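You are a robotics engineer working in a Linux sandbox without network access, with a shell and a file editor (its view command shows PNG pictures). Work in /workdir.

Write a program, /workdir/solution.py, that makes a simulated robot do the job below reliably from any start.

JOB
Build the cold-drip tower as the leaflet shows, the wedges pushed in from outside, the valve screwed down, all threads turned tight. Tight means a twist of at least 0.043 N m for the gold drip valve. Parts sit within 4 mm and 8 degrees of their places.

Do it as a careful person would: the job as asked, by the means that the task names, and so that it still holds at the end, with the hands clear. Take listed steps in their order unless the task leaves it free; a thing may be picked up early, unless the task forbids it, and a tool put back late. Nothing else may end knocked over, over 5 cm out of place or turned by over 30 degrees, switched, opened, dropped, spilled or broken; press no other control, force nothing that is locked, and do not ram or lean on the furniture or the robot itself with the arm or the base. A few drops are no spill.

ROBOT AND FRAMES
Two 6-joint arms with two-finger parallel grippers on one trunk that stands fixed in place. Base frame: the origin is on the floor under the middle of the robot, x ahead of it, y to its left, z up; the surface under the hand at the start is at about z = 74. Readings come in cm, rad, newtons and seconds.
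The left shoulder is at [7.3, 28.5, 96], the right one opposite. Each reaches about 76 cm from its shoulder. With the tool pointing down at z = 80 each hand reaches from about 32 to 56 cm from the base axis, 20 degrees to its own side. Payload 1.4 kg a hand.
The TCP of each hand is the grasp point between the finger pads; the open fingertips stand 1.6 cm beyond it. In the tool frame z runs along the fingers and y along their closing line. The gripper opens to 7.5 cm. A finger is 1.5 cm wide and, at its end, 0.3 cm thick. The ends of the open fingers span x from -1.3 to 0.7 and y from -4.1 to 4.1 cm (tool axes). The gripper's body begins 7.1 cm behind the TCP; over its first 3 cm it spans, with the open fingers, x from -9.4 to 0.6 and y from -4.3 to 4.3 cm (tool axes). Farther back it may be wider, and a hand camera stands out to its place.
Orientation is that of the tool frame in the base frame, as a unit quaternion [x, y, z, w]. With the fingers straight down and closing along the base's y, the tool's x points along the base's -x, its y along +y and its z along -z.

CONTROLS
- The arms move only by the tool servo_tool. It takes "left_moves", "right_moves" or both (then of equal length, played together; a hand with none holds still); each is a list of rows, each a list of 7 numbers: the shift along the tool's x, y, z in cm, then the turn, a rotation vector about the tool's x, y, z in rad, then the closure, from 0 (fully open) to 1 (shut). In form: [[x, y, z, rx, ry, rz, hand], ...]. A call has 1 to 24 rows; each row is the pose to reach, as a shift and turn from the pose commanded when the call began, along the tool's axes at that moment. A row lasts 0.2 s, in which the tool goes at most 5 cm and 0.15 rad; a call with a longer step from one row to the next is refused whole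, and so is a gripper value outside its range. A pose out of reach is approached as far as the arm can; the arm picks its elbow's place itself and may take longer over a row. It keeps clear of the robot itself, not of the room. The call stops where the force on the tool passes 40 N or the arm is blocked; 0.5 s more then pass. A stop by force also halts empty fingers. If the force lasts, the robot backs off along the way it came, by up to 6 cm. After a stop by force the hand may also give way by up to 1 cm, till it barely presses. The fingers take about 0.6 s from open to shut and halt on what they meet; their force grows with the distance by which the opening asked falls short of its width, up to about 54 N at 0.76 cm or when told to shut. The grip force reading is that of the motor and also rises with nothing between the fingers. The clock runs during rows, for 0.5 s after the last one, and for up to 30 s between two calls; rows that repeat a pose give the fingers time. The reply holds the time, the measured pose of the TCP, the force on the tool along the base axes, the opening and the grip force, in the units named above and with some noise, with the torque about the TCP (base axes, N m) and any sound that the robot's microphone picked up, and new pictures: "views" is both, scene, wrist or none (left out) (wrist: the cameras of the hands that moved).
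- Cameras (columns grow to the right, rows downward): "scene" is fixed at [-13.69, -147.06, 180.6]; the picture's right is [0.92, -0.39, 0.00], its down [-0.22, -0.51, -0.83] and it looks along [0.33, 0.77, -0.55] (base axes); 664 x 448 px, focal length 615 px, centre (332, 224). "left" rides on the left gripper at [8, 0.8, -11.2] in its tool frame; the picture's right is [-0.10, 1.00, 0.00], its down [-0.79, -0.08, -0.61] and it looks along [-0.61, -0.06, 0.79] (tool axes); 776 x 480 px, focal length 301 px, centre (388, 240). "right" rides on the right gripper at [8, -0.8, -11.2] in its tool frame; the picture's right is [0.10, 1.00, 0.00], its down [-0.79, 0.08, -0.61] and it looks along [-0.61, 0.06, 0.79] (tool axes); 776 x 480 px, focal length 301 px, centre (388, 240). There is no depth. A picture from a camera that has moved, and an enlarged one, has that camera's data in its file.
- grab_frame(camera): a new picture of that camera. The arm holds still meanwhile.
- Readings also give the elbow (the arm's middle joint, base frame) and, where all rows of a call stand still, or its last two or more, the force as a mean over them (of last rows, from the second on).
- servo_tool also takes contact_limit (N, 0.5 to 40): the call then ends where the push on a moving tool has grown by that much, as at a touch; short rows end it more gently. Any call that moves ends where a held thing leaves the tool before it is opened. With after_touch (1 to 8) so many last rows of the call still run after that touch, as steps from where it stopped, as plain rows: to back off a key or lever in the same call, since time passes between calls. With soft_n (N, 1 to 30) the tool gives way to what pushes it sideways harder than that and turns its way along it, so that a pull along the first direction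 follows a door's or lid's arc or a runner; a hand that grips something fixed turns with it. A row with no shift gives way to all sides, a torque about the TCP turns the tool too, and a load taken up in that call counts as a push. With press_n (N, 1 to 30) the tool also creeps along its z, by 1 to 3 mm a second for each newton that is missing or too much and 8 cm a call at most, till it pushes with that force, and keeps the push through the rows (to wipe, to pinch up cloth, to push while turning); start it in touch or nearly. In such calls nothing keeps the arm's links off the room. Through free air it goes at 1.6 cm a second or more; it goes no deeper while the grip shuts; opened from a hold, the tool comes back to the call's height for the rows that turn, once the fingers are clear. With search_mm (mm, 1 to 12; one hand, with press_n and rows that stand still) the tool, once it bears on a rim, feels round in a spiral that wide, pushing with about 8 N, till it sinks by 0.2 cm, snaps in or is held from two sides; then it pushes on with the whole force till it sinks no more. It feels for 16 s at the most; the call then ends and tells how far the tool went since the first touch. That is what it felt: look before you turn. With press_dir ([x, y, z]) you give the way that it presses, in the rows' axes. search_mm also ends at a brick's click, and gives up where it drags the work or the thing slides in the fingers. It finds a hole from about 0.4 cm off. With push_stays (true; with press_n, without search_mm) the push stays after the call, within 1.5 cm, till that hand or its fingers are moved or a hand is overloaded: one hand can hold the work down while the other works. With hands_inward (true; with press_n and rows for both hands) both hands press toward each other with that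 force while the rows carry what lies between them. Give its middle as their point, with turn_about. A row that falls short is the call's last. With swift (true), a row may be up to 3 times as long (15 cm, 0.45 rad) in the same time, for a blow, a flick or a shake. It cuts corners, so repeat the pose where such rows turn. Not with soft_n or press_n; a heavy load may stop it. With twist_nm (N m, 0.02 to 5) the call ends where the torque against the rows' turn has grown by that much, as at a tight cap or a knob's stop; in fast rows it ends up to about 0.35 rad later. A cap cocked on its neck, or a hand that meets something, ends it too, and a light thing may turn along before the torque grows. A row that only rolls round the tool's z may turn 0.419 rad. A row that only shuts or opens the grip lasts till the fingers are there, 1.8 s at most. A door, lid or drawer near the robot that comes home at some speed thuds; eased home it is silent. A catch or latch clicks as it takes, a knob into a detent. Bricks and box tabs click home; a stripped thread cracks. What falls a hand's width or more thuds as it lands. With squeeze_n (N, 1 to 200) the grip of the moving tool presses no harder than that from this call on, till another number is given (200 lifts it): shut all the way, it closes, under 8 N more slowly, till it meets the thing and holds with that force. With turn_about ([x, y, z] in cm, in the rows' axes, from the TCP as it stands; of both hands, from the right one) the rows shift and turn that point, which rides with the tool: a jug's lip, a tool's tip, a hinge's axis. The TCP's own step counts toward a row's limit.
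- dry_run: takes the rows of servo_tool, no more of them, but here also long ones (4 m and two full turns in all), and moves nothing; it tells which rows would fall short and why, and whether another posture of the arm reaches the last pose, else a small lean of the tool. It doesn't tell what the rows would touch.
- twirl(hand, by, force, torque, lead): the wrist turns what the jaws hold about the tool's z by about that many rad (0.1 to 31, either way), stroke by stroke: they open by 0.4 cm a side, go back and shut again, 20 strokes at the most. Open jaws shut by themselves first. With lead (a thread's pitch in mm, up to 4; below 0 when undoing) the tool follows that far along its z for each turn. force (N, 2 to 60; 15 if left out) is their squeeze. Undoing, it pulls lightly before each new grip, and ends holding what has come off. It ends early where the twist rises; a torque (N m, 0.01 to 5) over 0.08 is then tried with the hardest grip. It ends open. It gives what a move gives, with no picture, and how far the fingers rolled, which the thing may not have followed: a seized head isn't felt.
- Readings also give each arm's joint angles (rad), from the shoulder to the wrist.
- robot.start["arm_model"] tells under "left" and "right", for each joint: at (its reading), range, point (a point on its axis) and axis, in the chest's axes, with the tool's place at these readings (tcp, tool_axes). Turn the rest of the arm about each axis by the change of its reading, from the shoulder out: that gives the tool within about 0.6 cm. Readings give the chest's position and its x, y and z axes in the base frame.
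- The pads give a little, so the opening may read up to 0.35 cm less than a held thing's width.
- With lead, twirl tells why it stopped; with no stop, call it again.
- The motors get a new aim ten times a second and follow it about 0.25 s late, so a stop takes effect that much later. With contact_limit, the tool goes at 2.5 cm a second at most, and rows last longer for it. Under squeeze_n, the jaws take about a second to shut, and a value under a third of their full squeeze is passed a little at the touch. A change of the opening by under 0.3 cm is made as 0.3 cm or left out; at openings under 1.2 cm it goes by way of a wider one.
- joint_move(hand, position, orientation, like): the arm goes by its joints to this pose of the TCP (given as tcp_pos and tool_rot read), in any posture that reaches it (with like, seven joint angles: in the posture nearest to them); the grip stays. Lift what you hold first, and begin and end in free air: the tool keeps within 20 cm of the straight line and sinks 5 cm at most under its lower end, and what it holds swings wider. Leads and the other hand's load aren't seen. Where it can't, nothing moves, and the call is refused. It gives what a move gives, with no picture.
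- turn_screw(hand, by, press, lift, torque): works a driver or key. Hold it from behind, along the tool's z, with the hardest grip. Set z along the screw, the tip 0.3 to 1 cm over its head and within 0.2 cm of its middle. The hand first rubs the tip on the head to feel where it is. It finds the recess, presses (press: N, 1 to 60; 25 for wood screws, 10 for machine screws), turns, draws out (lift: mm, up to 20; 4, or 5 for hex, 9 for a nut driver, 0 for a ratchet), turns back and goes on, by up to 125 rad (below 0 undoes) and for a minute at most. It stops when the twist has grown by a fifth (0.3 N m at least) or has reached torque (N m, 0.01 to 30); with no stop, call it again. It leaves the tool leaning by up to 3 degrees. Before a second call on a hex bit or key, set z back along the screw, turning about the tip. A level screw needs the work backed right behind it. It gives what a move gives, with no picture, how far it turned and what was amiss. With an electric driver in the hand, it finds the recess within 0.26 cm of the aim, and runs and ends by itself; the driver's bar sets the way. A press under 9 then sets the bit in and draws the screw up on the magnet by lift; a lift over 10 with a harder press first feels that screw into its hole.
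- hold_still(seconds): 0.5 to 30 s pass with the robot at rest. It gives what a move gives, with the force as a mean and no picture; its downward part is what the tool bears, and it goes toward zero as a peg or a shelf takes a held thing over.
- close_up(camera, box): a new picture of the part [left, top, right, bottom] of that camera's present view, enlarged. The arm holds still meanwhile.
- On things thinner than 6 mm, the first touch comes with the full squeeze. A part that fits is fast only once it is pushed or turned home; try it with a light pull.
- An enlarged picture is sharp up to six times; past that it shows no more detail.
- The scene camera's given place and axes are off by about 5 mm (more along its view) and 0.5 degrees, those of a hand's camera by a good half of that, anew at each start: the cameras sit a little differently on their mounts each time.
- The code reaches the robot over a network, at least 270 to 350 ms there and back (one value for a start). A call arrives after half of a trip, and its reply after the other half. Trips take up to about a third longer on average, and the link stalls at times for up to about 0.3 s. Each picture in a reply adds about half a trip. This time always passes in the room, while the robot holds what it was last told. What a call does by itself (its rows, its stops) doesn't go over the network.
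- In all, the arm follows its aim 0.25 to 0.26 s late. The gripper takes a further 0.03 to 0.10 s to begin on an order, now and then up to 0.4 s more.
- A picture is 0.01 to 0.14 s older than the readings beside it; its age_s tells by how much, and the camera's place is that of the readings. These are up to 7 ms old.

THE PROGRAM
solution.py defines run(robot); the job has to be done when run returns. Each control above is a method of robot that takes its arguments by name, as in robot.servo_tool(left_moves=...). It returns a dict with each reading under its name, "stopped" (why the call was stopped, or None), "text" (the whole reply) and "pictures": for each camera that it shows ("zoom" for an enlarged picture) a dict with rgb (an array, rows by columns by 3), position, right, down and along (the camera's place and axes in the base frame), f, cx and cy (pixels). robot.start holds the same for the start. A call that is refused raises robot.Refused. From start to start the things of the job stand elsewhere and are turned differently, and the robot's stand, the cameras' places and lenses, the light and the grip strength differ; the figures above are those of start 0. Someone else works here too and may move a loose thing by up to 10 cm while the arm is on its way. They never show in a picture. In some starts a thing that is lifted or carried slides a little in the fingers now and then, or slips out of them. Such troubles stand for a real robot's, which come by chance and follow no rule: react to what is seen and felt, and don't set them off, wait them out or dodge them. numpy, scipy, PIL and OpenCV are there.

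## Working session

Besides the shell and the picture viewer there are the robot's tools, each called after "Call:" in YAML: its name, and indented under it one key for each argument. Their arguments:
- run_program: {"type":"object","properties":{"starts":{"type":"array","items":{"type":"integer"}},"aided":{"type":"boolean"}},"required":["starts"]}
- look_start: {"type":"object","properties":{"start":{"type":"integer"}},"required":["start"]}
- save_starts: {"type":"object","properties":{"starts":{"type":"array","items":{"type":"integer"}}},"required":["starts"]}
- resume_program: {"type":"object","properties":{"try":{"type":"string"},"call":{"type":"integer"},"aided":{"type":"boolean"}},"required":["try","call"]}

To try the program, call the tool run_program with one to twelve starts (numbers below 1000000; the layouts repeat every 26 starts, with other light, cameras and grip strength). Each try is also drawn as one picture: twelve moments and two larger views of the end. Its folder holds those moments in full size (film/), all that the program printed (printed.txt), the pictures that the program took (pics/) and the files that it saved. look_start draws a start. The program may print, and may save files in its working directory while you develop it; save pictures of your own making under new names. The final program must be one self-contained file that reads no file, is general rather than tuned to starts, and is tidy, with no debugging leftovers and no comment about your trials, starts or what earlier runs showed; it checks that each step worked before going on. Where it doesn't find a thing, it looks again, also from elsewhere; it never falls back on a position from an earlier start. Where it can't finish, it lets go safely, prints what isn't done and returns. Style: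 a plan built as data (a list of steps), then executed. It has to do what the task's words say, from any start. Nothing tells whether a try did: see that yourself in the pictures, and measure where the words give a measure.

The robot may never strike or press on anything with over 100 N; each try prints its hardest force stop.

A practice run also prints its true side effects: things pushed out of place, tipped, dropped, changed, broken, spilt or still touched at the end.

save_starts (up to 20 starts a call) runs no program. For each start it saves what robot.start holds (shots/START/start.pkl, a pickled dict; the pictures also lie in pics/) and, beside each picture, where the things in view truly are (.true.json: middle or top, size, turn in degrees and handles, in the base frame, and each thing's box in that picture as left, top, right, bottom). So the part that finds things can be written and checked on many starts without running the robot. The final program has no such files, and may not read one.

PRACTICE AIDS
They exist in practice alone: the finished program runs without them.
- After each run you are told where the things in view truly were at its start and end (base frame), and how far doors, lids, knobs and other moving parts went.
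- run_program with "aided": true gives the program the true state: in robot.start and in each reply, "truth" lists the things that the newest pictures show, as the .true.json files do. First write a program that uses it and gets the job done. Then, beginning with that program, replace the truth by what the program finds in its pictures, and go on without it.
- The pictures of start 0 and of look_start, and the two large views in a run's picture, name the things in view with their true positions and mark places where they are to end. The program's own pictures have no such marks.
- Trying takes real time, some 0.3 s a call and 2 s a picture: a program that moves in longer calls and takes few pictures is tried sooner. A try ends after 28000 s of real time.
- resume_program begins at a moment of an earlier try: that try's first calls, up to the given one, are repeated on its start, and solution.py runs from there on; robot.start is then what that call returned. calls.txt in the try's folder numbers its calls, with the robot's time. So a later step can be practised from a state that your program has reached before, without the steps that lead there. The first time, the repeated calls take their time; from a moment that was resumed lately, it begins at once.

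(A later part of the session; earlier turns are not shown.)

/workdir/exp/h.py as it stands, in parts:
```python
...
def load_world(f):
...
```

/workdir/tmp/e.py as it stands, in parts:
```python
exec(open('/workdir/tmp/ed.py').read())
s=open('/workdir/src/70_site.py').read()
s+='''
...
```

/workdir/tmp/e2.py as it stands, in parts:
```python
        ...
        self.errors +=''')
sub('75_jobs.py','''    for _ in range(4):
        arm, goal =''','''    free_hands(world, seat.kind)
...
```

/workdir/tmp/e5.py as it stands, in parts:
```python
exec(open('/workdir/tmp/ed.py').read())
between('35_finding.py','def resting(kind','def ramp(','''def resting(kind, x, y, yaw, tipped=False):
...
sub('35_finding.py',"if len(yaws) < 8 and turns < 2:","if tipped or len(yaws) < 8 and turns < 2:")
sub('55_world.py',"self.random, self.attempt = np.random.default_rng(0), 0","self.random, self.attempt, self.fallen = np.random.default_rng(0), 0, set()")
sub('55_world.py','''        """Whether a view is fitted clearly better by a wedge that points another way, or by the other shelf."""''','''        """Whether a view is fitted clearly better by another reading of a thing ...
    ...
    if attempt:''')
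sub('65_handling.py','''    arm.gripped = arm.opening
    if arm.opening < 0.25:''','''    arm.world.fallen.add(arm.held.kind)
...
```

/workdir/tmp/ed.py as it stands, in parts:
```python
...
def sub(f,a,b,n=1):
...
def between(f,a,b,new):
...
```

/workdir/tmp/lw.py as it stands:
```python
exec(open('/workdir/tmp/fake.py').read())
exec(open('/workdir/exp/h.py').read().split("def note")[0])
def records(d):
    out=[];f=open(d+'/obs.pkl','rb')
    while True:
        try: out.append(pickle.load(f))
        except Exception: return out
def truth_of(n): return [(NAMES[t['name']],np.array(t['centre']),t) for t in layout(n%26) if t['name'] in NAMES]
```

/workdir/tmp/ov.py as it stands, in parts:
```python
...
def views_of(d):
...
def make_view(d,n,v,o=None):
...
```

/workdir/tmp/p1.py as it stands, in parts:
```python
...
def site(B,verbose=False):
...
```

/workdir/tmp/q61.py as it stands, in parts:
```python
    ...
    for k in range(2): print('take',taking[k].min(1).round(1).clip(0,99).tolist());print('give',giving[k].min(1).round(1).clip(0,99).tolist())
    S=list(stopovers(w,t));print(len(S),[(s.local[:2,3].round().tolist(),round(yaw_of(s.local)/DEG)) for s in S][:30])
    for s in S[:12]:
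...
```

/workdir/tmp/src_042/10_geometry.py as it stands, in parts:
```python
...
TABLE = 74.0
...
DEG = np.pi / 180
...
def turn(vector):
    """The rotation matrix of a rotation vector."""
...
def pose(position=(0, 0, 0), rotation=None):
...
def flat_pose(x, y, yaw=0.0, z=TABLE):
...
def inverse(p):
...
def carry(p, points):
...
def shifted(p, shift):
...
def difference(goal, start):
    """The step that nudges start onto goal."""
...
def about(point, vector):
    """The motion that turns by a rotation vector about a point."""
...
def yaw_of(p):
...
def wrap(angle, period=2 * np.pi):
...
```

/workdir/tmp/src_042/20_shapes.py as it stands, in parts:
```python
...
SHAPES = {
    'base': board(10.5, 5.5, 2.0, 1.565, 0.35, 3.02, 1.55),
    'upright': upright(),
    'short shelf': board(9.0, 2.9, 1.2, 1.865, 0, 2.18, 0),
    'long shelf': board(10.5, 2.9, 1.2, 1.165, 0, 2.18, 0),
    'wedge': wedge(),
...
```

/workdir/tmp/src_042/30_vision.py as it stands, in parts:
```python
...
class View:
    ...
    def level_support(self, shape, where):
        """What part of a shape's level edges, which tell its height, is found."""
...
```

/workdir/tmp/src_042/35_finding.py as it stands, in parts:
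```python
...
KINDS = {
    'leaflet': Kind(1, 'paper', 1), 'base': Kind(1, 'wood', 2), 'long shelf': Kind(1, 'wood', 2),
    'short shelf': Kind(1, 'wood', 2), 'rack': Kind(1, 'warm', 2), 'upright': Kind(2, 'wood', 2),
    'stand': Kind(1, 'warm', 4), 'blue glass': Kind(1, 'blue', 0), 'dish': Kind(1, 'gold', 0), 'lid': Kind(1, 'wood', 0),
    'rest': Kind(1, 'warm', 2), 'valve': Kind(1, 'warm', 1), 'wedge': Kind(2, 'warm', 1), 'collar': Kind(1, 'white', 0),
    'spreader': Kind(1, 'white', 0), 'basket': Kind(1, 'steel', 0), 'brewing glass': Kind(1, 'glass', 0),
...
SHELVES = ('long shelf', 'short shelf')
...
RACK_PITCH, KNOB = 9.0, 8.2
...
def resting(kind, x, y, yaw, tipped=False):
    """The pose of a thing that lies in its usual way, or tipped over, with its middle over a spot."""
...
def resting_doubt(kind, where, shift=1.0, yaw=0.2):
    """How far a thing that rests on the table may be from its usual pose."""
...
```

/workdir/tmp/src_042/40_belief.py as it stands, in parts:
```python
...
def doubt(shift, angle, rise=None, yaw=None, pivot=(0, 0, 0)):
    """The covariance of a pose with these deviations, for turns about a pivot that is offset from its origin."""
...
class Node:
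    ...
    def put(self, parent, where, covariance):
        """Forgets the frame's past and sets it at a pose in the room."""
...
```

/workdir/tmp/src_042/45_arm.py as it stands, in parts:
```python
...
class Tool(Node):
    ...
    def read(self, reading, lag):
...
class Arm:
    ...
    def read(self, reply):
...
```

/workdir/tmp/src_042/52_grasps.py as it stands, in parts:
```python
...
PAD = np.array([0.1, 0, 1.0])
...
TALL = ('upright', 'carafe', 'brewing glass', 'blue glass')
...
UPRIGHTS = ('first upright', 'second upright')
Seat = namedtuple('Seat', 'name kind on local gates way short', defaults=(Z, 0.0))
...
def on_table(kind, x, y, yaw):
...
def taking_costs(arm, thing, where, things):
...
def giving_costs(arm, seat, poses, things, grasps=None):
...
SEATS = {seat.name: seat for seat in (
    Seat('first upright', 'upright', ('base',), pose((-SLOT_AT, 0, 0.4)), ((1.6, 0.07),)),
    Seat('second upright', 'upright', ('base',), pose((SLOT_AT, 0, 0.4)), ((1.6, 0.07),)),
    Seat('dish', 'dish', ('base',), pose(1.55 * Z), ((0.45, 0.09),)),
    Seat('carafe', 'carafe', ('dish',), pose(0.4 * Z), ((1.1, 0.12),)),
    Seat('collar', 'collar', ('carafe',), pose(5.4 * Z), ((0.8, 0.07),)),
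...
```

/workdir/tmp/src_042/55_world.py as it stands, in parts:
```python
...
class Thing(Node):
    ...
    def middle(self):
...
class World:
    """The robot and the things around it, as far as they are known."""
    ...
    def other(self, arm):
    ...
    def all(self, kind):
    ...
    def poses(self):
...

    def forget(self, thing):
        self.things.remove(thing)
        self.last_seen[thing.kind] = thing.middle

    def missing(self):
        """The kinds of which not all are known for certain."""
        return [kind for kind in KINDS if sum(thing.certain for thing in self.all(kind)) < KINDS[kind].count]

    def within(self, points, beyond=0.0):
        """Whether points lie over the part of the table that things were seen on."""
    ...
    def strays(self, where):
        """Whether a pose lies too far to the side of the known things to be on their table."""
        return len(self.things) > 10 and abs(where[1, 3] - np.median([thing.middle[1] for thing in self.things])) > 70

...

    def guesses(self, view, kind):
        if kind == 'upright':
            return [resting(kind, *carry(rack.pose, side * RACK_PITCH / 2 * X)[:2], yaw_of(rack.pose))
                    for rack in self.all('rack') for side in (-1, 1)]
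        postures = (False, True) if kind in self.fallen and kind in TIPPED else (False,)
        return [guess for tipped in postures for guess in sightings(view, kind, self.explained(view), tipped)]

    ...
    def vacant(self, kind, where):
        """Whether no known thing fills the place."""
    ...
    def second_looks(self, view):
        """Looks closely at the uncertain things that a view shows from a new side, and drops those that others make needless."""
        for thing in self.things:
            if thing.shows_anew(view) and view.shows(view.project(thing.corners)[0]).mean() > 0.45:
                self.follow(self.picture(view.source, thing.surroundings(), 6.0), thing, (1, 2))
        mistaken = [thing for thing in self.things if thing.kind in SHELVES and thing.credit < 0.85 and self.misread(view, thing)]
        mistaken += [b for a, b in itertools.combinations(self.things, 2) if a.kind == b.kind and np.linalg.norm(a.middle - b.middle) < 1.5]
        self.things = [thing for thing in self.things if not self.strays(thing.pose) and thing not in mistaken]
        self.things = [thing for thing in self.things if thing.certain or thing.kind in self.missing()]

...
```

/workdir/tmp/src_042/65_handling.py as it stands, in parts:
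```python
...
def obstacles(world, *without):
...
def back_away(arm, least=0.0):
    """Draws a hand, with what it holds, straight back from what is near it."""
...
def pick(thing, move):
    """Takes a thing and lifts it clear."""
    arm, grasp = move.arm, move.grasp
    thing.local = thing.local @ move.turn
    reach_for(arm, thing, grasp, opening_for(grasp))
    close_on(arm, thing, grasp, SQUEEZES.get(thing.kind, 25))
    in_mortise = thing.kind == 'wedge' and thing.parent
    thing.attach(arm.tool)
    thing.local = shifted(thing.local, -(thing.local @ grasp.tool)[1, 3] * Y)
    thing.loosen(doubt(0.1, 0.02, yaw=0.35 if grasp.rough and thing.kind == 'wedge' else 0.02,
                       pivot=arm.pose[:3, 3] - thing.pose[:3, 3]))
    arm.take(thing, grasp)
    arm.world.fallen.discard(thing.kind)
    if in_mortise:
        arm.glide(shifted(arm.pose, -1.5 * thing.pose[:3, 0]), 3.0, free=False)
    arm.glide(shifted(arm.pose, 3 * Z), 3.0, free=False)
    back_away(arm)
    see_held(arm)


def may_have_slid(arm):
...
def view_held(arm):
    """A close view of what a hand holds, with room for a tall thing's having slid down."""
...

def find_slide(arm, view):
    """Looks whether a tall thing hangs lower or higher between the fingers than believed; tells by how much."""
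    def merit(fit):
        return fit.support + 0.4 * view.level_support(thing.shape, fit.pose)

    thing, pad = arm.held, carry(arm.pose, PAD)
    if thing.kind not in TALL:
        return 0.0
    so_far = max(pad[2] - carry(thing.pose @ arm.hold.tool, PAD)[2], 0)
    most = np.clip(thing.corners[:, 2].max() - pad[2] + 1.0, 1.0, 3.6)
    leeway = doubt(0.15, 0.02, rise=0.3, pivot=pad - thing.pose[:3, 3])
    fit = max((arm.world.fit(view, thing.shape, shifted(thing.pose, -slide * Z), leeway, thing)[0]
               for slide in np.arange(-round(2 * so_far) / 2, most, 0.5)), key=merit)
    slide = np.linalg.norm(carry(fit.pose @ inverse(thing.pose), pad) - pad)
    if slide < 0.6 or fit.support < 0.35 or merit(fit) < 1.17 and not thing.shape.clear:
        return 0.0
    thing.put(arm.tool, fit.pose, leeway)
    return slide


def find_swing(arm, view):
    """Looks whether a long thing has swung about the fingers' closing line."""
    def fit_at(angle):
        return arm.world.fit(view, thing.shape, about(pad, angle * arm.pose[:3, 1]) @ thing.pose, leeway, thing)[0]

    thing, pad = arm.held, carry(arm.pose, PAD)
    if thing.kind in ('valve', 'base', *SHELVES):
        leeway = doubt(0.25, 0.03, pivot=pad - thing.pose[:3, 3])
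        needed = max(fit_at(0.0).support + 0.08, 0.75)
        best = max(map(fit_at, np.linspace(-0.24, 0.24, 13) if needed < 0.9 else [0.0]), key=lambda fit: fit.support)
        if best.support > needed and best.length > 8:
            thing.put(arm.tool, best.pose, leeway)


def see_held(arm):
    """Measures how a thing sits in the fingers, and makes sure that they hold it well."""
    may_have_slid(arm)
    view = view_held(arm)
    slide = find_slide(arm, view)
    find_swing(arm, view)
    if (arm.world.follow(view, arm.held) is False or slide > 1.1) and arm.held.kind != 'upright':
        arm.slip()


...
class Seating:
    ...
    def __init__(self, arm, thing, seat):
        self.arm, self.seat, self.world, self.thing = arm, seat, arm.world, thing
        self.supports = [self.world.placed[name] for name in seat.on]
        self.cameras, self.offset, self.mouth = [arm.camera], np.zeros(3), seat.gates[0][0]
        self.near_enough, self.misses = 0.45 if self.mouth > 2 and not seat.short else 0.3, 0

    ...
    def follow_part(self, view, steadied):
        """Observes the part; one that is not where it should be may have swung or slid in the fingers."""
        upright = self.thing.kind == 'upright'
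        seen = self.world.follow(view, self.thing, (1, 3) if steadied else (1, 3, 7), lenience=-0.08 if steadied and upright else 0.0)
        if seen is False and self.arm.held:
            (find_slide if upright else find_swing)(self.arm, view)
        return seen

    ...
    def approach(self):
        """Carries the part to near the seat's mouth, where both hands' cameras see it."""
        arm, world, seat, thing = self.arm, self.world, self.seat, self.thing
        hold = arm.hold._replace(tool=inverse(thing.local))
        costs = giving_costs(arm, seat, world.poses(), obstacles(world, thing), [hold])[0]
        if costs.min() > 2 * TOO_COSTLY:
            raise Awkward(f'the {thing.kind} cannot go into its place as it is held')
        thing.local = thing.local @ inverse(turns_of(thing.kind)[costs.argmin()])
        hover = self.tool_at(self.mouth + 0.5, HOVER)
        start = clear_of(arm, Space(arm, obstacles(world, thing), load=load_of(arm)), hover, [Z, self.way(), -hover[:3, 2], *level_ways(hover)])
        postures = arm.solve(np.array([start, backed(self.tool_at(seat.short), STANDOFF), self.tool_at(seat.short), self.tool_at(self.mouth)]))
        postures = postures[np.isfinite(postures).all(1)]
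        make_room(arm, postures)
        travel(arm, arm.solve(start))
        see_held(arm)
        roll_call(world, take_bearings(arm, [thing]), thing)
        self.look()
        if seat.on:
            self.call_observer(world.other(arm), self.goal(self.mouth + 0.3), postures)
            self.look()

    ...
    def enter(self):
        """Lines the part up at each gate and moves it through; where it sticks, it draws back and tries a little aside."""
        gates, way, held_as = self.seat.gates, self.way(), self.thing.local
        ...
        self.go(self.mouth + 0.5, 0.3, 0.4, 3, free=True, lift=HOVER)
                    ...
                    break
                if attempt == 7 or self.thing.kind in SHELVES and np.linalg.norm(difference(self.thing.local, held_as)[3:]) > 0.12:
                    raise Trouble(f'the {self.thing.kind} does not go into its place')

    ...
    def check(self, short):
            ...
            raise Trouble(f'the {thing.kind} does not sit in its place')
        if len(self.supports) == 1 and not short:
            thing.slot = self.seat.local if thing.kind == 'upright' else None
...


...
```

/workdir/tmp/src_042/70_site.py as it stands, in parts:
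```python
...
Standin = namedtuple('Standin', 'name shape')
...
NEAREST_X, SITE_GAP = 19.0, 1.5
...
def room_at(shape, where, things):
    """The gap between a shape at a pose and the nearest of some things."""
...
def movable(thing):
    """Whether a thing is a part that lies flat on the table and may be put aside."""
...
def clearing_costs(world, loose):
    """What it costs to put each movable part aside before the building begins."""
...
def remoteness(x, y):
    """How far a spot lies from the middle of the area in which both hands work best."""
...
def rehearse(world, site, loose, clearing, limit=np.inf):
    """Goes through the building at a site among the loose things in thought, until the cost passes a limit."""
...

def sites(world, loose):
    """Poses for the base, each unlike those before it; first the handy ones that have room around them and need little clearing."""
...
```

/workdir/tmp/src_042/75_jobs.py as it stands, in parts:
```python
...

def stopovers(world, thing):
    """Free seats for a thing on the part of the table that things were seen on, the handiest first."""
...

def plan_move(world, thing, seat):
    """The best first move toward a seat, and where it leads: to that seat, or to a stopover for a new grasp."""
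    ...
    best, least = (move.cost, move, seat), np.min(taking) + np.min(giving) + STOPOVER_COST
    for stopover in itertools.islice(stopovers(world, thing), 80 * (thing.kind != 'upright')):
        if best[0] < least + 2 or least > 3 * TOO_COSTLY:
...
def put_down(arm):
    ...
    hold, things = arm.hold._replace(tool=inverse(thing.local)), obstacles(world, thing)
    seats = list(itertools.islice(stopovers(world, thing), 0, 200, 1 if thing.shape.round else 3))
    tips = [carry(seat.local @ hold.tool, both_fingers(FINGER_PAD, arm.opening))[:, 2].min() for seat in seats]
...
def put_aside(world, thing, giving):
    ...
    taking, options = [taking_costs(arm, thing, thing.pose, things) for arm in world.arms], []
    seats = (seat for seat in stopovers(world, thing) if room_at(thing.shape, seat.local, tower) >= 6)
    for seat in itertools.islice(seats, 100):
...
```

View /workdir/tmp/v.png

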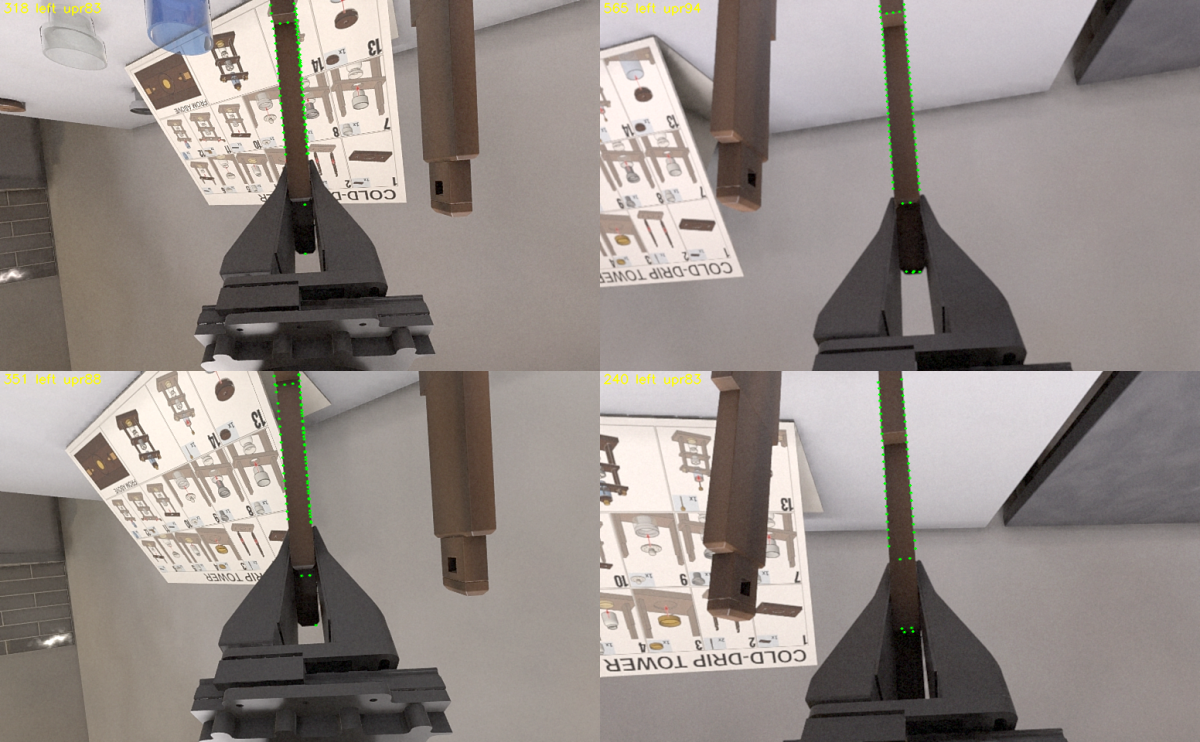

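```bash
cd /workdir && cat > tmp/q63.py <<'E'
exec(open('/workdir/tmp/ov.py').read().split("if __name__")[0])
d='/workdir/runs/'+sys.argv[1];V=views_of(d)
for n in sorted(V):
    if int(sys.argv[2])<=n<=int(sys.argv[3]) and V[n]['cam']==sys.argv[4]:
        for o in V[n]['obs']:
            if o[0]=='upright' and np.linalg.norm(o[2][:2,3]-o[3][:2,3])<20: print(n,o[1],'camera in part: before',(inverse(o[3])@o[2])[:3,3].round(1),'fit',(inverse(o[4][0])@o[2])[:3,3].round(1),'sup %.2f'%o[4][2])
E
python3 tmp/q63.py 043_start51 345 480 left; python3 tmp/q63.py 043_start63 234 275 left;  python3 tmp/ov.py 043_start51 356 357 466 467
```

```text
345 True camera in part: before [ -0.6 -14.   16.3] fit [ -0.6 -14.   16.3] sup 0.99
347 True camera in part: before [ -0.6 -14.1  16.5] fit [ -0.6 -14.1  16.4] sup 0.98
351 True camera in part: before [ -0.7 -14.   19.4] fit [ -0.7 -14.1  19.2] sup 0.89
357 True camera in part: before [ 0.7 14.1 22.7] fit [ 0.8 14.1 22.7] sup 0.78
363 True camera in part: before [ 0.8 14.1 22.7] fit [ 0.8 14.1 22.7] sup 0.88
462 True camera in part: before [ 0.7 14.  22.5] fit [ 0.7 14.  22.5] sup 0.51
467 True camera in part: before [ 0.7 14.  22.5] fit [ 0.8 14.  22.5] sup 0.65
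470 True camera in part: before [ 0.8 14.  22.5] fit [ 0.8 14.  22.5] sup 0.63
473 True camera in part: before [ 0.8 14.  22.5] fit [ 0.8 14.  22.5] sup 0.61
476 True camera in part: before [ 0.8 14.  22.5] fit [ 0.8 14.  22.5] sup 0.54
479 True camera in part: before [ 0.8 14.  22.5] fit [ 0.8 14.  22.5] sup 0.54
234 True camera in part: before [ -0.7 -13.8  21.3] fit [ -0.7 -13.8  21.4] sup 0.60
236 True camera in part: before [ -0.7 -13.8  21.7] fit [ -0.7 -13.8  21.8] sup 0.62
240 True camera in part: before [ -0.6 -13.8  25.2] fit [ -0.5 -13.8  25.2] sup 0.84
244 True camera in part: before [ 0.6 14.  22.7] fit [ 0.6 13.9 22.5] sup 0.87
249 True camera in part: before [ 0.6 13.9 22.5] fit [ 0.6 13.9 22.5] sup 0.99
254 True camera in part: before [ 0.6 13.9 22.5] fit [ 0.6 13.9 22.5] sup 1.00
257 True camera in part: before [ 0.6 13.9 22.3] fit [ 0.6 13.9 22.3] sup 1.00
260 True camera in part: before [ 0.6 13.9 22.3] fit [ 0.6 13.9 22.3] sup 1.00
263 True camera in part: before [ 0.6 13.9 22.2] fit [ 0.6 13.9 22.2] sup 1.00
266 True camera in part: before [ 0.6 13.9 22.2] fit [ 0.6 13.9 22.2] sup 1.00
269 True camera in part: before [ 0.6 13.9 22.2] fit [ 0.6 13.9 22.2] sup 1.00
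272 True camera in part: before [ 0.6 13.9 22.2] fit [ 0.6 13.9 22.2] sup 1.00
```

```bash
cd /workdir && grep -h "steer l upright" runs/04[013]_*/log.txt | grep -oE "r:upr[0-9]+!? *$" | sed 's/r:upr//' | awk '{b=int($1/5)*5; c[b]++} END{for(k in c) print k,c[k]}' | sort -n | tr '\n' ';'; echo; grep -c "steer r upright" runs/04[013]_*/log.txt | grep -v ":0" | head; sed -n 1,144p src/35_finding.py
```

```text
20 1;25 7;30 10;35 14;40 3;45 9;50 1;65 18;70 8;75 9;80 27;85 73;90 116;95 57;100 26;


# ---------------------------------------------------------------- finding things on the table

Kind = namedtuple('Kind', 'count stuff turns')
Kind.__doc__ = "How many there are, what they look made of, and how often they look the same in a full turn."
KINDS = {
    'leaflet': Kind(1, 'paper', 1), 'base': Kind(1, 'wood', 2), 'long shelf': Kind(1, 'wood', 2),
    'short shelf': Kind(1, 'wood', 2), 'rack': Kind(1, 'warm', 2), 'upright': Kind(2, 'wood', 2),
    'stand': Kind(1, 'warm', 4), 'blue glass': Kind(1, 'blue', 0), 'dish': Kind(1, 'gold', 0), 'lid': Kind(1, 'wood', 0),
    'rest': Kind(1, 'warm', 2), 'valve': Kind(1, 'warm', 1), 'wedge': Kind(2, 'warm', 1), 'collar': Kind(1, 'white', 0),
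    'spreader': Kind(1, 'white', 0), 'basket': Kind(1, 'steel', 0), 'brewing glass': Kind(1, 'glass', 0),
    'carafe': Kind(1, 'glass', 0),
}
SHELVES = ('long shelf', 'short shelf')
LOOK_ALIKE = (SHELVES, ('lid', 'dish', 'basket', 'collar', 'spreader', 'brewing glass', 'carafe'))
TABLE_LOW, TABLE_HIGH = np.array([15, -80]), np.array([88, 66])
# The lean in degrees and the height of things as they lie.
USUAL = {'valve': (84, 0.48), 'leaflet': (31.5, 0), 'upright': (0, 0.4), 'short shelf': (0, 0.7), 'long shelf': (0, 0.7)}
TIPPED = {'blue glass': (90, 2.8), 'carafe': (90, 2.5), 'brewing glass': (70, 1.7), 'basket': (73, 1.55), 'collar': (38, 0.8)}
RACK_PITCH, KNOB = 9.0, 8.2
WHITE_MIDDLES = {'collar': 1.1, 'spreader': 2.0}
LEAST_SUPPORT = {'base': 0.65, 'long shelf': 0.68, 'short shelf': 0.68, 'rack': 0.6, 'blue glass': 0.42, 'brewing glass': 0.42, 'carafe': 0.42,
                 'basket': 0.5, 'wedge': 0.5, 'valve': 0.5, 'spreader': 0.5}


def resting(kind, x, y, yaw, tipped=False):
    """The pose of a thing that lies in its usual way, or tipped over, with its middle over a spot."""
    lean, height = TIPPED[kind] if tipped else USUAL.get(kind, (0, 0))
    rotation = turn(Z * yaw) @ turn(Y * lean * DEG)
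    return pose((*((x, y) - (rotation @ SHAPES[kind].middle)[:2]), TABLE + height), rotation)


def is_tipped(kind, where):
    return kind in TIPPED and lean_of(where) > 0.5


def resting_doubt(kind, where, shift=1.0, yaw=0.2):
    """How far a thing that rests on the table may be from its usual pose."""
    if is_tipped(kind, where):
        return doubt(shift, 0.05, 0.1, 0.2, where[:3, :3] @ SHAPES[kind].middle)
    rise, lean = {'valve': (0.04, 0.07), 'leaflet': (1.5, 0.05), 'upright': (0.03, 0.006), 'short shelf': (0.6, 0.1),
                  'long shelf': (0.6, 0.1)}.get(kind, (0.01, 0.002))
    pivot = where[:3, :3] @ (KNOB * Z if kind == 'valve' else SHAPES[kind].middle * (1, 1, 0))
    return doubt(shift, lean, rise, yaw if KINDS[kind].turns else 1e-3, pivot)


def readings(kind, where, fallen=False):
    """A pose and those that look like it: a shelf may lean, a wedge point another way, a vessel that has fallen lie any way."""
    middle = carry(where, SHAPES[kind].middle)
    if kind in SHELVES:
        return [about(middle, roll * where[:3, 0]) @ where for roll in (0, -0.27, 0.27)]
    if fallen and kind in TIPPED:
        return [where] + [resting(kind, *middle[:2], step * np.pi / 6, tipped=step > 0) for step in range(13)]
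    return [about(carry(where, -X), Z * quarter * np.pi / 2) @ where for quarter in range(4 if kind == 'wedge' else 1)]


def ramp(values, low, high):
    return np.clip((values - low) / (high - low), 0, 1)


def stuffs(view):
    """For each kind of stuff, how much each pixel of the halved picture looks like it, judged against the table."""
    if 'stuffs' not in view.levels:
        red, green, blue = cv2.split(2 * np.log(view.level(2)))
        light, warmth = (red + green + blue) / 3, red - blue
        bare = (np.abs(warmth) < 0.22) & (view.mask[::2, ::2] == 0)
        bare &= light > np.percentile(np.append(light[bare], 0), 70) - 0.5
        for width in (0.1, 0.06, 0.04):
            sums = cv2.resize(np.dstack([light, warmth, 0 * light + 1]) * (bare[..., None] + np.float32(1e-4)), None, fx=0.125,
                              fy=0.125, interpolation=cv2.INTER_AREA)
            sums = cv2.resize(cv2.GaussianBlur(sums, (0, 0), width * sums.shape[1]), light.shape[::-1])
            lighter, warmer = light - sums[..., 0] / sums[..., 2], warmth - sums[..., 1] / sums[..., 2]
            bare &= (np.abs(lighter) < 2.5 * width) & (np.abs(warmer) < 0.04 + width / 2)
        warm, cold = ramp(warmer, 0.05, 0.2), ramp(-warmer, 0.06, 0.2)
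        plain = 1 - np.maximum(ramp(warmer, 0.12, 0.25), cold)
        view.levels['stuffs'] = {
            'table': plain * (1 - warm) * ramp(lighter, -0.45, -0.25) * ramp(lighter, 0.25, 0.12), 'warm': warm, 'blue': cold,
            'wood': np.maximum(warm, ramp(-lighter, 0.15, 0.4) * ramp(warmer, -0.03, 0.05)) * ramp(lighter, 0.05, -0.1),
            'gold': np.maximum(ramp(warmer, 0.3, 0.7), ramp(lighter, 0.1, 0.25)), 'white': plain * ramp(lighter, 0.03, 0.12),
            'steel': plain * ramp(np.abs(lighter), 0.08, 0.25), 'paper': 0 * cold + 1,
            'glass': plain * ramp(-lighter, 0.02, 0.08) * ramp(lighter, -0.7, -0.4)}
    return view.levels['stuffs']


def patches(view, shape, where, most=70):
    """Points, level with a thing's middle, that show inside its outline and in a ring around it."""
    middle = carry(where, shape.middle)
    lens = {'rgb': np.zeros((64, 64, 3)), 'cx': 32.5, 'cy': 32.5}
    ray = middle - view.camera[:3, 3]
    lens['f'] = 30 * np.linalg.norm(ray) / (shape.radius + 1.3)
    sketch = View(lens, pose(view.camera[:3, 3], turn(swing(Z, unit(ray)))))
    for piece in shape.pieces:
        sketch.cover(carry(where, piece), sketch.mask)
    sketch.mask[:3], sketch.mask[32, 32] = 0, 1
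    away = cv2.distanceTransform(1 - sketch.mask, cv2.DIST_L2, 3) * (shape.radius + 1.3) / 30
    found = [np.argwhere(part)[:, ::-1] for part in (away == 0, (away > 0.25) & (away < 1.3))]
    return [sketch.on_level(pixels[np.linspace(0, len(pixels) - 1, most).astype(int)], middle[2]) for pixels in found]


def sampled(view, stuff, points, taken, unknown):
    """How much the picture looks like a stuff at these points."""
    pixels = view.project(points)[0]
    columns, rows = np.moveaxis(np.clip(pixels, 0, view.size - 1).astype(int), -1, 0)
    known = (np.abs(pixels - view.size / 2) < view.size / 2).all(-1) & (taken[rows, columns] == 0)
    return np.where(known, stuffs(view)[stuff][rows // 2, columns // 2], unknown)


def likeness(view, kind, where, shifts, taken):
    """For each shift of a thing's pose, how much its inside looks like its stuff, and its surroundings like the table."""
    inside, around = (points + shifts[:, None] for points in patches(view, SHAPES[kind], where))
    return sampled(view, KINDS[kind].stuff, inside, taken, 0.35).mean(1), sampled(view, 'table', around, taken, 0.5).mean(1)


def sightings(view, kind, taken, tipped=False, most=4):
    """The likeliest poses of a thing in a view, by its outline and colour; taken marks what is explained already."""
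    shape, (_, stuff, turns) = SHAPES[kind], KINDS[kind]
    lying = resting(kind, 0, 0, 0, tipped)
    width, length = np.sort(np.abs(lying[:2, :3]) @ (shape.high - shape.low))
    step = {'rest': 0.6, 'valve': 0.4}.get(kind, np.clip(width / 7, 0.35, 1.0) if turns else 0.4)
    yaws = np.linspace(0, 2 * np.pi / turns, int(1.3 * length / step / turns), endpoint=False) if turns else [0.0]
    yaws = np.arange(-3, 4) * 0.05 if kind == 'leaflet' else np.arange(16) * np.pi / 8 if tipped else yaws
    xs, ys = np.mgrid[TABLE_LOW[0]:TABLE_HIGH[0]:step, TABLE_LOW[1]:TABLE_HIGH[1]:step]
    spots = np.dstack([xs, ys, np.full(xs.shape, carry(lying, shape.middle)[2])])
    depth, window = view.project(spots)[1], (int(width / step) | 1,) * 2
    filled = cv2.blur(sampled(view, stuff, spots, taken, 0), window)
    around = cv2.blur(sampled(view, 'table', spots, taken, 0.4), np.multiply(window, 3))
    spots = spots[(filled > (0.12 if kind == 'rest' else 0.3)) & (around > (0.45 if width < 3 else 0.2))
                  & (depth > 8) & (depth < view.focal * width / 5)]
    cells, found = np.floor(unit(spots - view.camera[:3, 3])[:, :2] * 3.5), [np.zeros((0, 4))]
    for cell in np.unique(cells, axis=0):
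        there = spots[(cells == cell).all(1)]
        starts, shifts = [resting(kind, *there.mean(0)[:2], yaw, tipped) for yaw in yaws], there - there.mean(0)
        scores = np.array([np.prod(likeness(view, kind, start, shifts, taken), 0) for start in starts])
        if tipped or len(yaws) < 8 and turns < 2:
            scale = 2 ** int(np.clip(np.log2(0.9 * step * view.focal / view.project(there.mean(0))[1]), 0, 3))
            scores = np.sqrt(scores) * [1.4 * match(view, shape, start, shifts, scale) for start in starts]
        found.append(np.column_stack([scores.max(0), there[:, :2], np.take(yaws, scores.argmax(0))]))
    found, result = np.vstack(found), []
    while len(found) and len(result) < most and found[:, 0].max() > 0.25:
        best = found[found[:, 0].argmax()]
        result.append(resting(kind, *best[1:]))
        found = found[np.linalg.norm(found[:, 1:3] - best[1:3], axis=1) > max(width, length / 3) * 0.8]
    return result
```

```bash
cd /workdir && grep -n "hull" src/20_shapes.py; cat tmp/lw.py | head -20; cat > tmp/e1.py <<'E'
exec(open('/workdir/tmp/ed.py').read())
between('70_site.py','def sites(world, loose):',None,'''def footprint(kind, yaw):
    """The corners of a thing that rests over the origin, seen from above."""
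    return carry(resting(kind, 0, 0, yaw), SHAPES[kind].corners)[:, :2]


def gaps_from(kind, spots, yaw, points):
    """How far, seen from above, a thing that rests at each of some spots is from each of some points."""
    half, axes = np.ptp(footprint(kind, 0.0), axis=0) / 2, turn(Z * yaw)[:2, :2]
    rounding = 0 if KINDS[kind].turns else half[0]
    return np.linalg.norm(np.maximum(np.abs((spots @ axes)[:, None] - points[:, :2] @ axes) - half + rounding, 0), axis=2) - rounding


def unlike_ones(kind, options, apart, turned):
    """The spots and turns of ranked options, best first, without those that are close to a better one."""
    chosen, period = np.zeros((0, 3)), 2 * np.pi / max(KINDS[kind].turns, 1)
    for _, *spot in sorted(options):
        if (np.hypot(np.linalg.norm(chosen[:, :2] - spot[:2], axis=1) / apart, wrap(chosen[:, 2] - spot[2], period) / turned) > 1).all():
            chosen = np.vstack([chosen, spot])
            yield spot


def sites(world, loose):
    """Poses for the base, each unlike those before it; first the handy ones that have room around them and need little clearing."""
    spots, options = np.mgrid[25:53:1.5, -39:31:1.5].reshape(2, -1).T, []
    for yaw in np.arange(0, 180, 10) * DEG:
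        corners = spots[:, None] + footprint('base', yaw)
        ranks = remoteness(*spots.T) + 0.3 * abs(np.cos(yaw)) + 99 * ~(world.within(corners, 0.7) & (corners[..., 0].min(1) > NEAREST_X))
        for thing, where in loose.items():
            points = carry(where, thing.shape.hull)
            gaps = gaps_from('base', spots, yaw, points)
            crowding = 0.3 * np.exp(-np.maximum(gaps - 0.6 * np.minimum(points[:, 2] - TABLE, 8), 0).min(1) / 2.5)
            ranks += np.where(gaps.min(1) < SITE_GAP, 0.8 if movable(thing) else 99, crowding)
        options += [(rank, *spot, yaw) for rank, spot in zip(ranks, spots) if rank < 99]
    return (flat_pose(*site) for site in unlike_ones('base', options, 4.0, 0.3))


def stopovers(world, kind, things):
    """Free seats among some things, on the part of the table that things were seen on; first the handy and roomy ones."""
    spots, options = np.mgrid[25:62:1.5, -54:55:1.5].reshape(2, -1).T, []
    points = np.unique(np.vstack([carry(where, thing.shape.hull)[:, :2] for thing, where in things.items()]).round(1), axis=0)
    for yaw in np.arange(0, 360 / (KINDS[kind].turns or 24), 15) * DEG:
        inner = spots[world.within(spots[:, None] + footprint(kind, yaw), -0.5)]
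        gaps = gaps_from(kind, inner, yaw, points).min(1)
        ranks = np.hypot(inner[:, 0] - 37, np.abs(inner[:, 1]) - 15) + 12 * np.maximum(3 - gaps, 0)
        options += [(rank, *spot, yaw) for rank, spot, gap in zip(ranks, inner, gaps) if gap > 1]
    return (on_table(kind, *spot) for spot in unlike_ones(kind, options, *((5.0, 0.5) if len(options) > 300 else (2.5, 0.3))))
''')
between('75_jobs.py','def stopovers(world, thing):','def plan_move','')
sub('75_jobs.py',"itertools.islice(stopovers(world, thing), 80","itertools.islice(stopovers(world, thing.kind, things), 80")
sub('75_jobs.py',"itertools.islice(stopovers(world, thing), 0, 200, 1 if thing.shape.round else 3)","itertools.islice(stopovers(world, thing.kind, things), 100)")
sub('75_jobs.py',"for seat in stopovers(world, thing) if","for seat in stopovers(world, thing.kind, things) if")
E
python3 tmp/e1.py; ./build.sh exp/h.py; sed -i 's/list(stopovers(w,t))/list(stopovers(w,t.kind,things))/' tmp/q61.py; sed -i '/for k in range(2): print/d' tmp/q61.py; time python3 tmp/q61.py
```

```text
35:        self.hull, self.pieces = self.points[::9], [np.array(list(itertools.product(*part))) for part in self.boxes]
40:            self.hull = np.vstack(self.pieces)
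exec(open('/workdir/tmp/fake.py').read())
exec(open('/workdir/exp/h.py').read().split("def note")[0])
def records(d):
    out=[];f=open(d+'/obs.pkl','rb')
    while True:
        try: out.append(pickle.load(f))
        except Exception: return out
def truth_of(n): return [(NAMES[t['name']],np.array(t['centre']),t) for t in layout(n%26) if t['name'] in NAMES]
50 [([26.0, 3.0], 60), ([25.0, 3.0], 45), ([43.0, 6.0], 165), ([25.0, -2.0], 60), ([36.0, 8.0], 165), ([25.0, -22.0], 150), ([32.0, 9.0], 0), ([25.0, 4.0], 30), ([25.0, -26.0], 165), ([40.0, 6.0], 165), ([32.0, 8.0], 15), ([28.0, 6.0], 15), ([25.0, 2.0], 75), ([37.0, 8.0], 0), ([40.0, 8.0], 0), ([28.0, 4.0], 30), ([28.0, -26.0], 150), ([43.0, 8.0], 0), ([28.0, 3.0], 45), ([25.0, -27.0], 0), ([31.0, -42.0], 45), ([40.0, 4.0], 150), ([32.0, 8.0], 165), ([37.0, 6.0], 150), ([26.0, 6.0], 90), ([34.0, 8.0], 150), ([25.0, 4.0], 75), ([25.0, 6.0], 15), ([25.0, 6.0], 45), ([30.0, 3.0], 60)]
   6.6 5.4
   7.2 103.0
   10.3 6.1
   7.0 15.1
   10.2 5.5
   154.7 59.8
   12.4 9.3
   11.1 62.8
   110.6 59.8
   10.1 5.4
   9.5 6.1
   9.6 62.2
48 [([25.0, -24.0], 165), ([25.0, -26.0], 0), ([25.0, 4.0], 45), ([26.0, 3.0], 60), ([25.0, -22.0], 150), ([25.0, 0.0], 60), ([34.0, 9.0], 165), ([40.0, 8.0], 165), ([31.0, -42.0], 45), ([32.0, 9.0], 0), ([31.0, -27.0], 150), ([28.0, -26.0], 150), ([43.0, 8.0], 165), ([26.0, 4.0], 75), ([28.0, -24.0], 135), ([30.0, 8.0], 15), ([31.0, -26.0], 135), ([25.0, 6.0], 30), ([25.0, 6.0], 60), ([25.0, -20.0], 150), ([34.0, -30.0], 105), ([25.0, 2.0], 45), ([34.0, -38.0], 75), ([25.0, -21.0], 135), ([36.0, -38.0], 90), ([32.0, -28.0], 120), ([25.0, -27.0], 15), ([30.0, -27.0], 165), ([25.0, -3.0], 60), ([25.0, 2.0], 75)]
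   110.5 58.4
   211.7 58.5
   6.9 108.9
   6.9 5.3
   147.0 58.8
   7.0 15.2
   6.8 6.1
   11.9 5.6
   106.2 5.3
   10.9 13.0
   143.7 14.6
   151.9 58.8
real	0m4.863s
user	0m4.262s
sys	0m0.317s
```

```bash
cd /workdir && cat > tmp/q64.py <<'E'
exec(open('/workdir/tmp/lw.py').read())
for r in sys.argv[1:]:
    w=load_world(sorted(glob.glob('/workdir/runs/%s/w_*choose*.pkl'%r))[0])
    base,=w.all('base');loose=obstacles(w,base);R=rehearse(w,w.site,loose,clearing_costs(w,loose))
    print(r,'site',w.site[:2,3],yaw_of(w.site)/DEG,'cost',R.cost,[t.kind for t in R.aside],'area',w.area.round().tolist())
    for t in R.aside:
        things,tower=obstacles(w,t),{Standin('base',SHAPES['base']):w.site};t0=time.time();S=list(stopovers(w,t.kind,things))
        print('  ',t.kind,'gap to site %.1f'%room_at(SHAPES['base'],w.site,{t:t.pose}),len(S),[sum(room_at(t.shape,s.local,tower)>=g for s in S) for g in (6,4,2)],'%.1fs'%(time.time()-t0))
E
python3 tmp/q64.py 043_start46 043_start20 043_start48 043_start22 043_start51 043_start21 | sed 's/np.int64//g'
```

```text
043_start46 site [31.  9.] 80.0 cost 33.51652433801922 ['long shelf'] area [[24.0, -48.0], [66.0, 44.0]]
   long shelf gap to site -0.8 26 [(5), (6), (7)] 0.7s
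043_start20 site [34. -6.] 20.0 cost 34.90207475230472 ['wedge', 'collar'] area [[23.0, -47.0], [66.0, 45.0]]
   wedge gap to site -0.9 653 [(492), (519), (538)] 3.1s
   collar gap to site -0.9 34 [(24), (26), (26)] 0.1s
043_start48 site [40.  10.5] 90.0 cost 121.2808213914375 ['wedge', 'wedge', 'spreader'] area [[34.0, -48.0], [84.0, 45.0]]
   wedge gap to site -0.9 445 [(343), (349), (358)] 2.0s
   wedge gap to site -0.7 457 [(340), (347), (353)] 2.0s
   spreader gap to site 2.7 59 [(49), (50), (52)] 0.1s
043_start22 site [37.  -4.5] 90.0 cost 44.554730063484314 ['spreader', 'wedge', 'basket'] area [[32.0, -48.0], [82.0, 45.0]]
   spreader gap to site -0.8 30 [(21), (24), (25)] 0.1s
   wedge gap to site -0.7 504 [(359), (371), (408)] 2.3s
   basket gap to site 6.0 58 [(43), (48), (51)] 0.1s
043_start51 site [ 34. -18.] 0.0 cost 42.49421056451207 ['blue glass', 'collar'] area [[24.0, -65.0], [77.0, 30.0]]
   blue glass gap to site 0.0 37 [(25), (27), (28)] 0.2s
   collar gap to site -0.9 42 [(29), (30), (32)] 0.1s
043_start21 site [34. -9.] 59.99999999999999 cost 34.03133202148446 [] area [[15.0, -51.0], [54.0, 40.0]]
```

```bash
cd /workdir && cat > tmp/e2.py <<'E'
exec(open('/workdir/tmp/ed.py').read())
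between('55_world.py','    def forget(self, thing):','    def missing','''    def forget(self, thing):
        """Drops a thing that is not where it was; the rack and the uprights in it go together."""
        racked = [other for other in self.things if other.kind in ('rack', 'upright') and not other.parent]
        for lost in racked if thing in racked else [thing]:
            self.things.remove(lost)
            self.last_seen[lost.kind] = lost.middle

''')
sub('55_world.py','''        return len(self.things) > 10 and abs(''','''        if self.area is not None:
            return not self.within(where[None, :3, 3], 18.0)
        return len(self.things) > 10 and abs(''')
sub('55_world.py',"if not self.strays(thing.pose) and thing not in mistaken]","if thing.parent or not (self.strays(thing.pose) or thing in mistaken)]")
between('65_handling.py','def find_slide(arm, view):','def find_swing','''def find_slide(arm, view):
    """Looks whether a tall thing hangs lower or higher between the fingers than believed; tells by how much."""
    def merit(fit):
        return fit.support + 0.4 * view.level_support(thing.shape, fit.pose)

    thing, pad = arm.held, carry(arm.pose, PAD)
    if thing.kind not in TALL:
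        return 0.0
    so_far = max(pad[2] - carry(thing.pose @ arm.hold.tool, PAD)[2], 0)
    slides = np.arange(-round(2 * so_far) / 2, np.clip(thing.corners[:, 2].max() - pad[2] + 1.0, 1.0, 3.6), 0.5)
    swings = (0.0,) if view.source is arm.camera else (0.0, -0.05, 0.05, -0.1, 0.1)
    leeway = doubt(0.15, 0.02, rise=0.3, pivot=pad - thing.pose[:3, 3])
    starts = [about(pad, angle * arm.pose[:3, 1]) @ shifted(thing.pose, -slide * Z) for slide in slides for angle in swings]
    fit = max((arm.world.fit(view, thing.shape, start, leeway, thing)[0] for start in starts), key=merit)
    if np.linalg.norm(difference(fit.pose, thing.pose)[:3]) < 0.6 or fit.support < 0.35 or merit(fit) < 1.17 and not thing.shape.clear:
        return 0.0
    slide = np.linalg.norm(carry(fit.pose @ inverse(thing.pose), pad) - pad)
    thing.put(arm.tool, fit.pose, leeway)
    return slide


''')
sub('65_handling.py','''def see_held(arm):
    """Measures how a thing sits in the fingers, and makes sure that they hold it well."""
    may_have_slid(arm)
    view = view_held(arm)
    slide = find_slide(arm, view)''','''def see_held(arm, first=False):
    """Measures how a thing sits in the fingers, and makes sure that they hold it well.

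    An upright shows only its edge to the hand's camera; after the first look, its sliding is left to the other hand's."""
    may_have_slid(arm)
    view = view_held(arm)
    slide = find_slide(arm, view) if first or arm.held.kind != 'upright' else 0.0''')
sub('65_handling.py','''    back_away(arm)
    see_held(arm)
''','''    back_away(arm)
    see_held(arm, first=True)
''')
sub('65_handling.py','''        if seen is False and self.arm.held:
''','''        if seen is False and self.arm.held and not (upright and view.source is self.arm.camera):
''')
E
python3 tmp/e2.py; ./build.sh exp/h.py; grep -n "strays" src/*.py; cat > tmp/q65.py <<'E'
exec(open('/workdir/tmp/ov.py').read().split("if __name__")[0])
import types
for run,n in [x.split(':') for x in sys.argv[1:]]:
    n=int(n);d='/workdir/runs/'+run;V=views_of(d);C={r[1]:r for r in records(d) if r[0]=='call'}
    o=[o for o in V[n]['obs'] if o[0]=='upright'][0];view=make_view(d,n,V[n],o);view.source=types.SimpleNamespace(pose=view.camera)
    W=types.SimpleNamespace(things=[types.SimpleNamespace(shape=SHAPES[k],pose=T.astype(float)) for k,T in o[6]])
    sh=SHAPES['upright'];t1=C[max(k for k in C if k<n)][6][0];where=o[3];pad=carry(t1,PAD);t0=time.time();R=[]
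    for sl in np.arange(-6,3.6,.5):
        for a in (0,-.05,.05,-.1,.1):
            f=World.fit(W,view,sh,about(pad,a*t1[:3,1])@shifted(where,-sl*Z),doubt(0.15,0.02,rise=0.3,pivot=pad-where[:3,3]))[0];l=view.level_support(sh,f.pose)
            R.append((round(f.support+.4*l,2),sl,a,round(f.support,2),round(l,2),round(f.length,1),difference(f.pose,where)[:3].round(1).tolist()))
    print(run,n,'%.1fs'%(time.time()-t0));R.sort(reverse=True);seen=[]
    for r in R:
        if all(np.linalg.norm(np.subtract(r[-1],s))>.5 for s in seen) and len(seen)<4: seen.append(r[-1]);print('  ',r)
E
python3 tmp/q65.py 043_start51:471 043_start51:477 043_start51:564| sed 's/np.float64//g'
```

```text
src/55_world.py:99:    def strays(self, where):
src/55_world.py:271:                if kind in self.missing() and self.vacant(kind, guess) and not self.strays(guess):
src/55_world.py:312:        self.things = [thing for thing in self.things if thing.parent or not (self.strays(thing.pose) or thing in mistaken)]
043_start51 471 6.3s
   ((1.29), (-3.0), -0.1, (0.89), (0.99), (12.3), [-0.1, -2.0, 3.2])
   ((1.24), (-4.0), -0.05, (0.84), (1.0), (12.2), [0.3, -2.1, 3.5])
   ((0.86), (-2.0), -0.05, (0.53), (0.82), (12.5), [-0.5, -2.0, 2.9])
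   ((0.75), (3.5), -0.05, (0.41), (0.84), (24.6), [-0.1, 0.2, -3.3])
043_start51 477 6.8s
   ((1.29), (-4.0), -0.1, (0.89), (0.99), (13.3), [0.4, -2.0, 3.6])
   ((1.16), (-3.0), -0.1, (0.8), (0.89), (13.8), [-0.0, -2.0, 3.2])
   ((0.87), (-1.5), -0.1, (0.49), (0.93), (18.0), [-0.0, -2.1, 1.4])
   ((0.83), (2.5), 0, (0.43), (1.0), (20.2), [-0.3, 0.3, -2.4])
043_start51 564 7.2s
   ((1.19), (-3.5), -0.1, (0.82), (0.94), (17.5), [0.0, -1.4, 3.2])
   ((1.03), (-4.0), -0.1, (0.64), (0.98), (17.5), [0.5, -1.5, 3.6])
   ((0.89), (-1.5), -0.1, (0.56), (0.82), (20.3), [-0.2, -1.5, 1.6])
   ((0.84), (2.0), -0.1, (0.44), (1.0), (18.6), [-0.2, -1.8, -1.9])
```

```bash
cd /workdir && cat > tmp/e3.py <<'E'
exec(open('/workdir/tmp/ed.py').read())
sub('65_handling.py',"else (0.0, -0.05, 0.05, -0.1, 0.1)","else np.linspace(-0.18, 0.18, 7)")
sub('65_handling.py',"self.supports = [self.world.placed[name] for name in seat.on]","self.supports = self.world.all('rack') if seat.name == 'the rack' else [self.world.placed[name] for name in seat.on]")
sub('65_handling.py',"""        if seat.on:
            self.call_observer""","""        if self.supports:
            self.call_observer""")
sub('65_handling.py',"if len(self.supports) == 1 and not short:","if len(self.seat.on) == 1 and not short:")
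sub('65_handling.py',"""                if attempt == 7 or self.thing.kind in SHELVES and np.linalg.norm(difference(self.thing.local, held_as)[3:]) > 0.12:
""","""                swung = self.thing.kind in SHELVES and np.linalg.norm(difference(self.thing.local, held_as)[3:]) > 0.12
                if swung or attempt == (7 if self.supports else 1):
""")
between('55_world.py','    def guesses(self, view, kind):','        postures = (False','''    def free_rack_slots(self):
        """The poses in which an upright that is not known of could stand in the rack."""
        slots = [resting('upright', *carry(rack.pose, side * RACK_PITCH / 2 * X)[:2], yaw_of(rack.pose))
                 for rack in self.all('rack') for side in (-1, 1)]
        return [slot for slot in slots if self.vacant('upright', slot)]

    def guesses(self, view, kind):
        if kind == 'upright':
            return self.free_rack_slots()
''')
sub('70_site.py','''first the handy and roomy ones."""
''','''first the handy and roomy ones."""
    if kind == 'upright':
        return [Seat('the rack', kind, (), slot, SEATS['first upright'].gates) for slot in world.free_rack_slots()]
''')
E
python3 tmp/e3.py; ./build.sh exp/h.py; grep -H "PICK" runs/0{38,39,40,41,43}_*/log.txt | sed 's/runs\///;s/\/log.txt://' | awk '{for(i=1;i<=NF;i++) if($i=="cost" && $(i+1)>7.5) print}' | cut -c1-110 | head -50; grep -n "'rack'" src/20_shapes.py
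```

```text
038_start35 187  294.4 PICK wedge right cost 9.5 tilt 28 [18.56 13.13 74.89]
039_start45 595  912.2 PICK short shelf right cost 11.3 tilt 50 [22.16  5.4  74.62]
039_start45 749 1144.5 PICK short shelf right cost 8.79 tilt 50 [22.14  5.34 74.6 ]
039_start45 770 1187.6 PICK short shelf right cost 8.6 tilt 50 [22.14  5.34 74.6 ]
040_start55 608  903.1 PICK short shelf right cost 10.71 tilt 0 [25.62  6.84 75.02]
040_start55 657  974.3 PICK short shelf right cost 12.08 tilt 0 [25.6   6.85 74.98]
040_start61 904 1379.6 PICK wedge right cost 10.81 tilt 28 [17.79 13.13 74.88]
040_start61 951 1434.8 PICK wedge right cost 13.82 tilt 28 [17.75 13.08 74.89]
041_start35 487  846.6 PICK short shelf left cost 7.57 tilt 4 [24.74 27.75 75.79]
041_start63 609  920.6 PICK short shelf right cost 8.08 tilt 50 [33.84 18.78 75.38]
043_start22 149  262.6 PICK basket right cost 15.02 tilt 64 [ 79.5  -17.07  76.35]
043_start22 216  347.1 PICK basket right cost 15.83 tilt 64 [ 79.56 -17.06  76.35]
043_start50 799 1227.4 PICK collar right cost 10.82 tilt 28 [ 17.88 -11.63  75.02]
206:    'rack': Shape([box(-7.5, 7.5, 4.0, 0, 1.95)], lines=box_lines(-7.5, 7.5, 4.0, 0, 1.95)),
```

```bash
cd /workdir && cat > tmp/q66.py <<'E'
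exec(open('/workdir/tmp/lw.py').read())
w=load_world(sorted(glob.glob('/workdir/runs/043_start48/w_*set-the-base*.pkl'))[0])
print([(t.kind,t.middle[:2].round(1).tolist()) for t in w.things if t.kind in('rack','upright','base','blue glass','basket')])
w.things=[t for t in w.things if t.kind not in('rack','upright')]
for k,x,y in (('rack',66.4,43.5),('upright',69.6,45.9),('upright',63.2,41.2)):
    p=resting(k,x,y,-144*DEG);w.things.append(Thing(w.belief,k,p,resting_doubt(k,p)))
for t in w.all('upright'):
    print([taking_costs(a,t,t.pose,obstacles(w,t)).min(1).round(1) for a in w.arms][0])
    for s in UPRIGHTS: print('  ',s,plan_move(w,t,SEATS[s])[0], giving_costs(w.left,SEATS[s],w.poses(),obstacles(w,t)).min(1).round(1))
w=load_world(sorted(glob.glob('/workdir/runs/043_start48/w_*choose*.pkl'))[0])
base,=w.all('base');loose=obstacles(w,base);cl=clearing_costs(w,loose);print({t.kind:round(c,1) for t,c in cl.items()})
R=rehearse(w,w.site,loose,cl);print({k:np.min(g).round(1) for k,g in R.giving.items()})
E
python3 tmp/q66.py | sed 's/np.float64//g'
```

```text
[('base', [39.9, 10.5]), ('blue glass', [65.8, 16.3]), ('basket', [81.4, -17.2]), ('rack', [77.6, 0.4])]
[216.6 216.7 216.8 216.9 216.9 217. ]
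   first upright 216.95971286137552 [1.7 0.2 0.3 0.4 5.6 2.2]
   second upright 216.82709906706697 [  0.2   0.2   0.3   0.4   4.4 217. ]
[216.6 216.7 216.8 216.9   0.6   1. ]
   first upright 3.209399497166605 [1.7 0.2 0.3 0.4 5.6 2.2]
   second upright 4.966668214086495 [  0.2   0.2   0.3   0.4   4.4 217. ]
{'dish': (5.9), 'collar': (35.6), 'lid': (4.0), 'blue glass': (3.7), 'basket': 43.5, 'brewing glass': (3.8), 'carafe': (3.7), 'wedge': (4.0), 'spreader': (23.5)}
{'short shelf': (3.6), 'long shelf': (0.1), 'wedge': (1.5), 'lid': (0.5), 'valve': (0.2), 'upright': (0.2), 'dish': (1.6), 'carafe': (1.4), 'collar': (1.3), 'brewing glass': (1.6), 'basket': (0.5), 'spreader': (1.5), 'blue glass': (0.3)}
```

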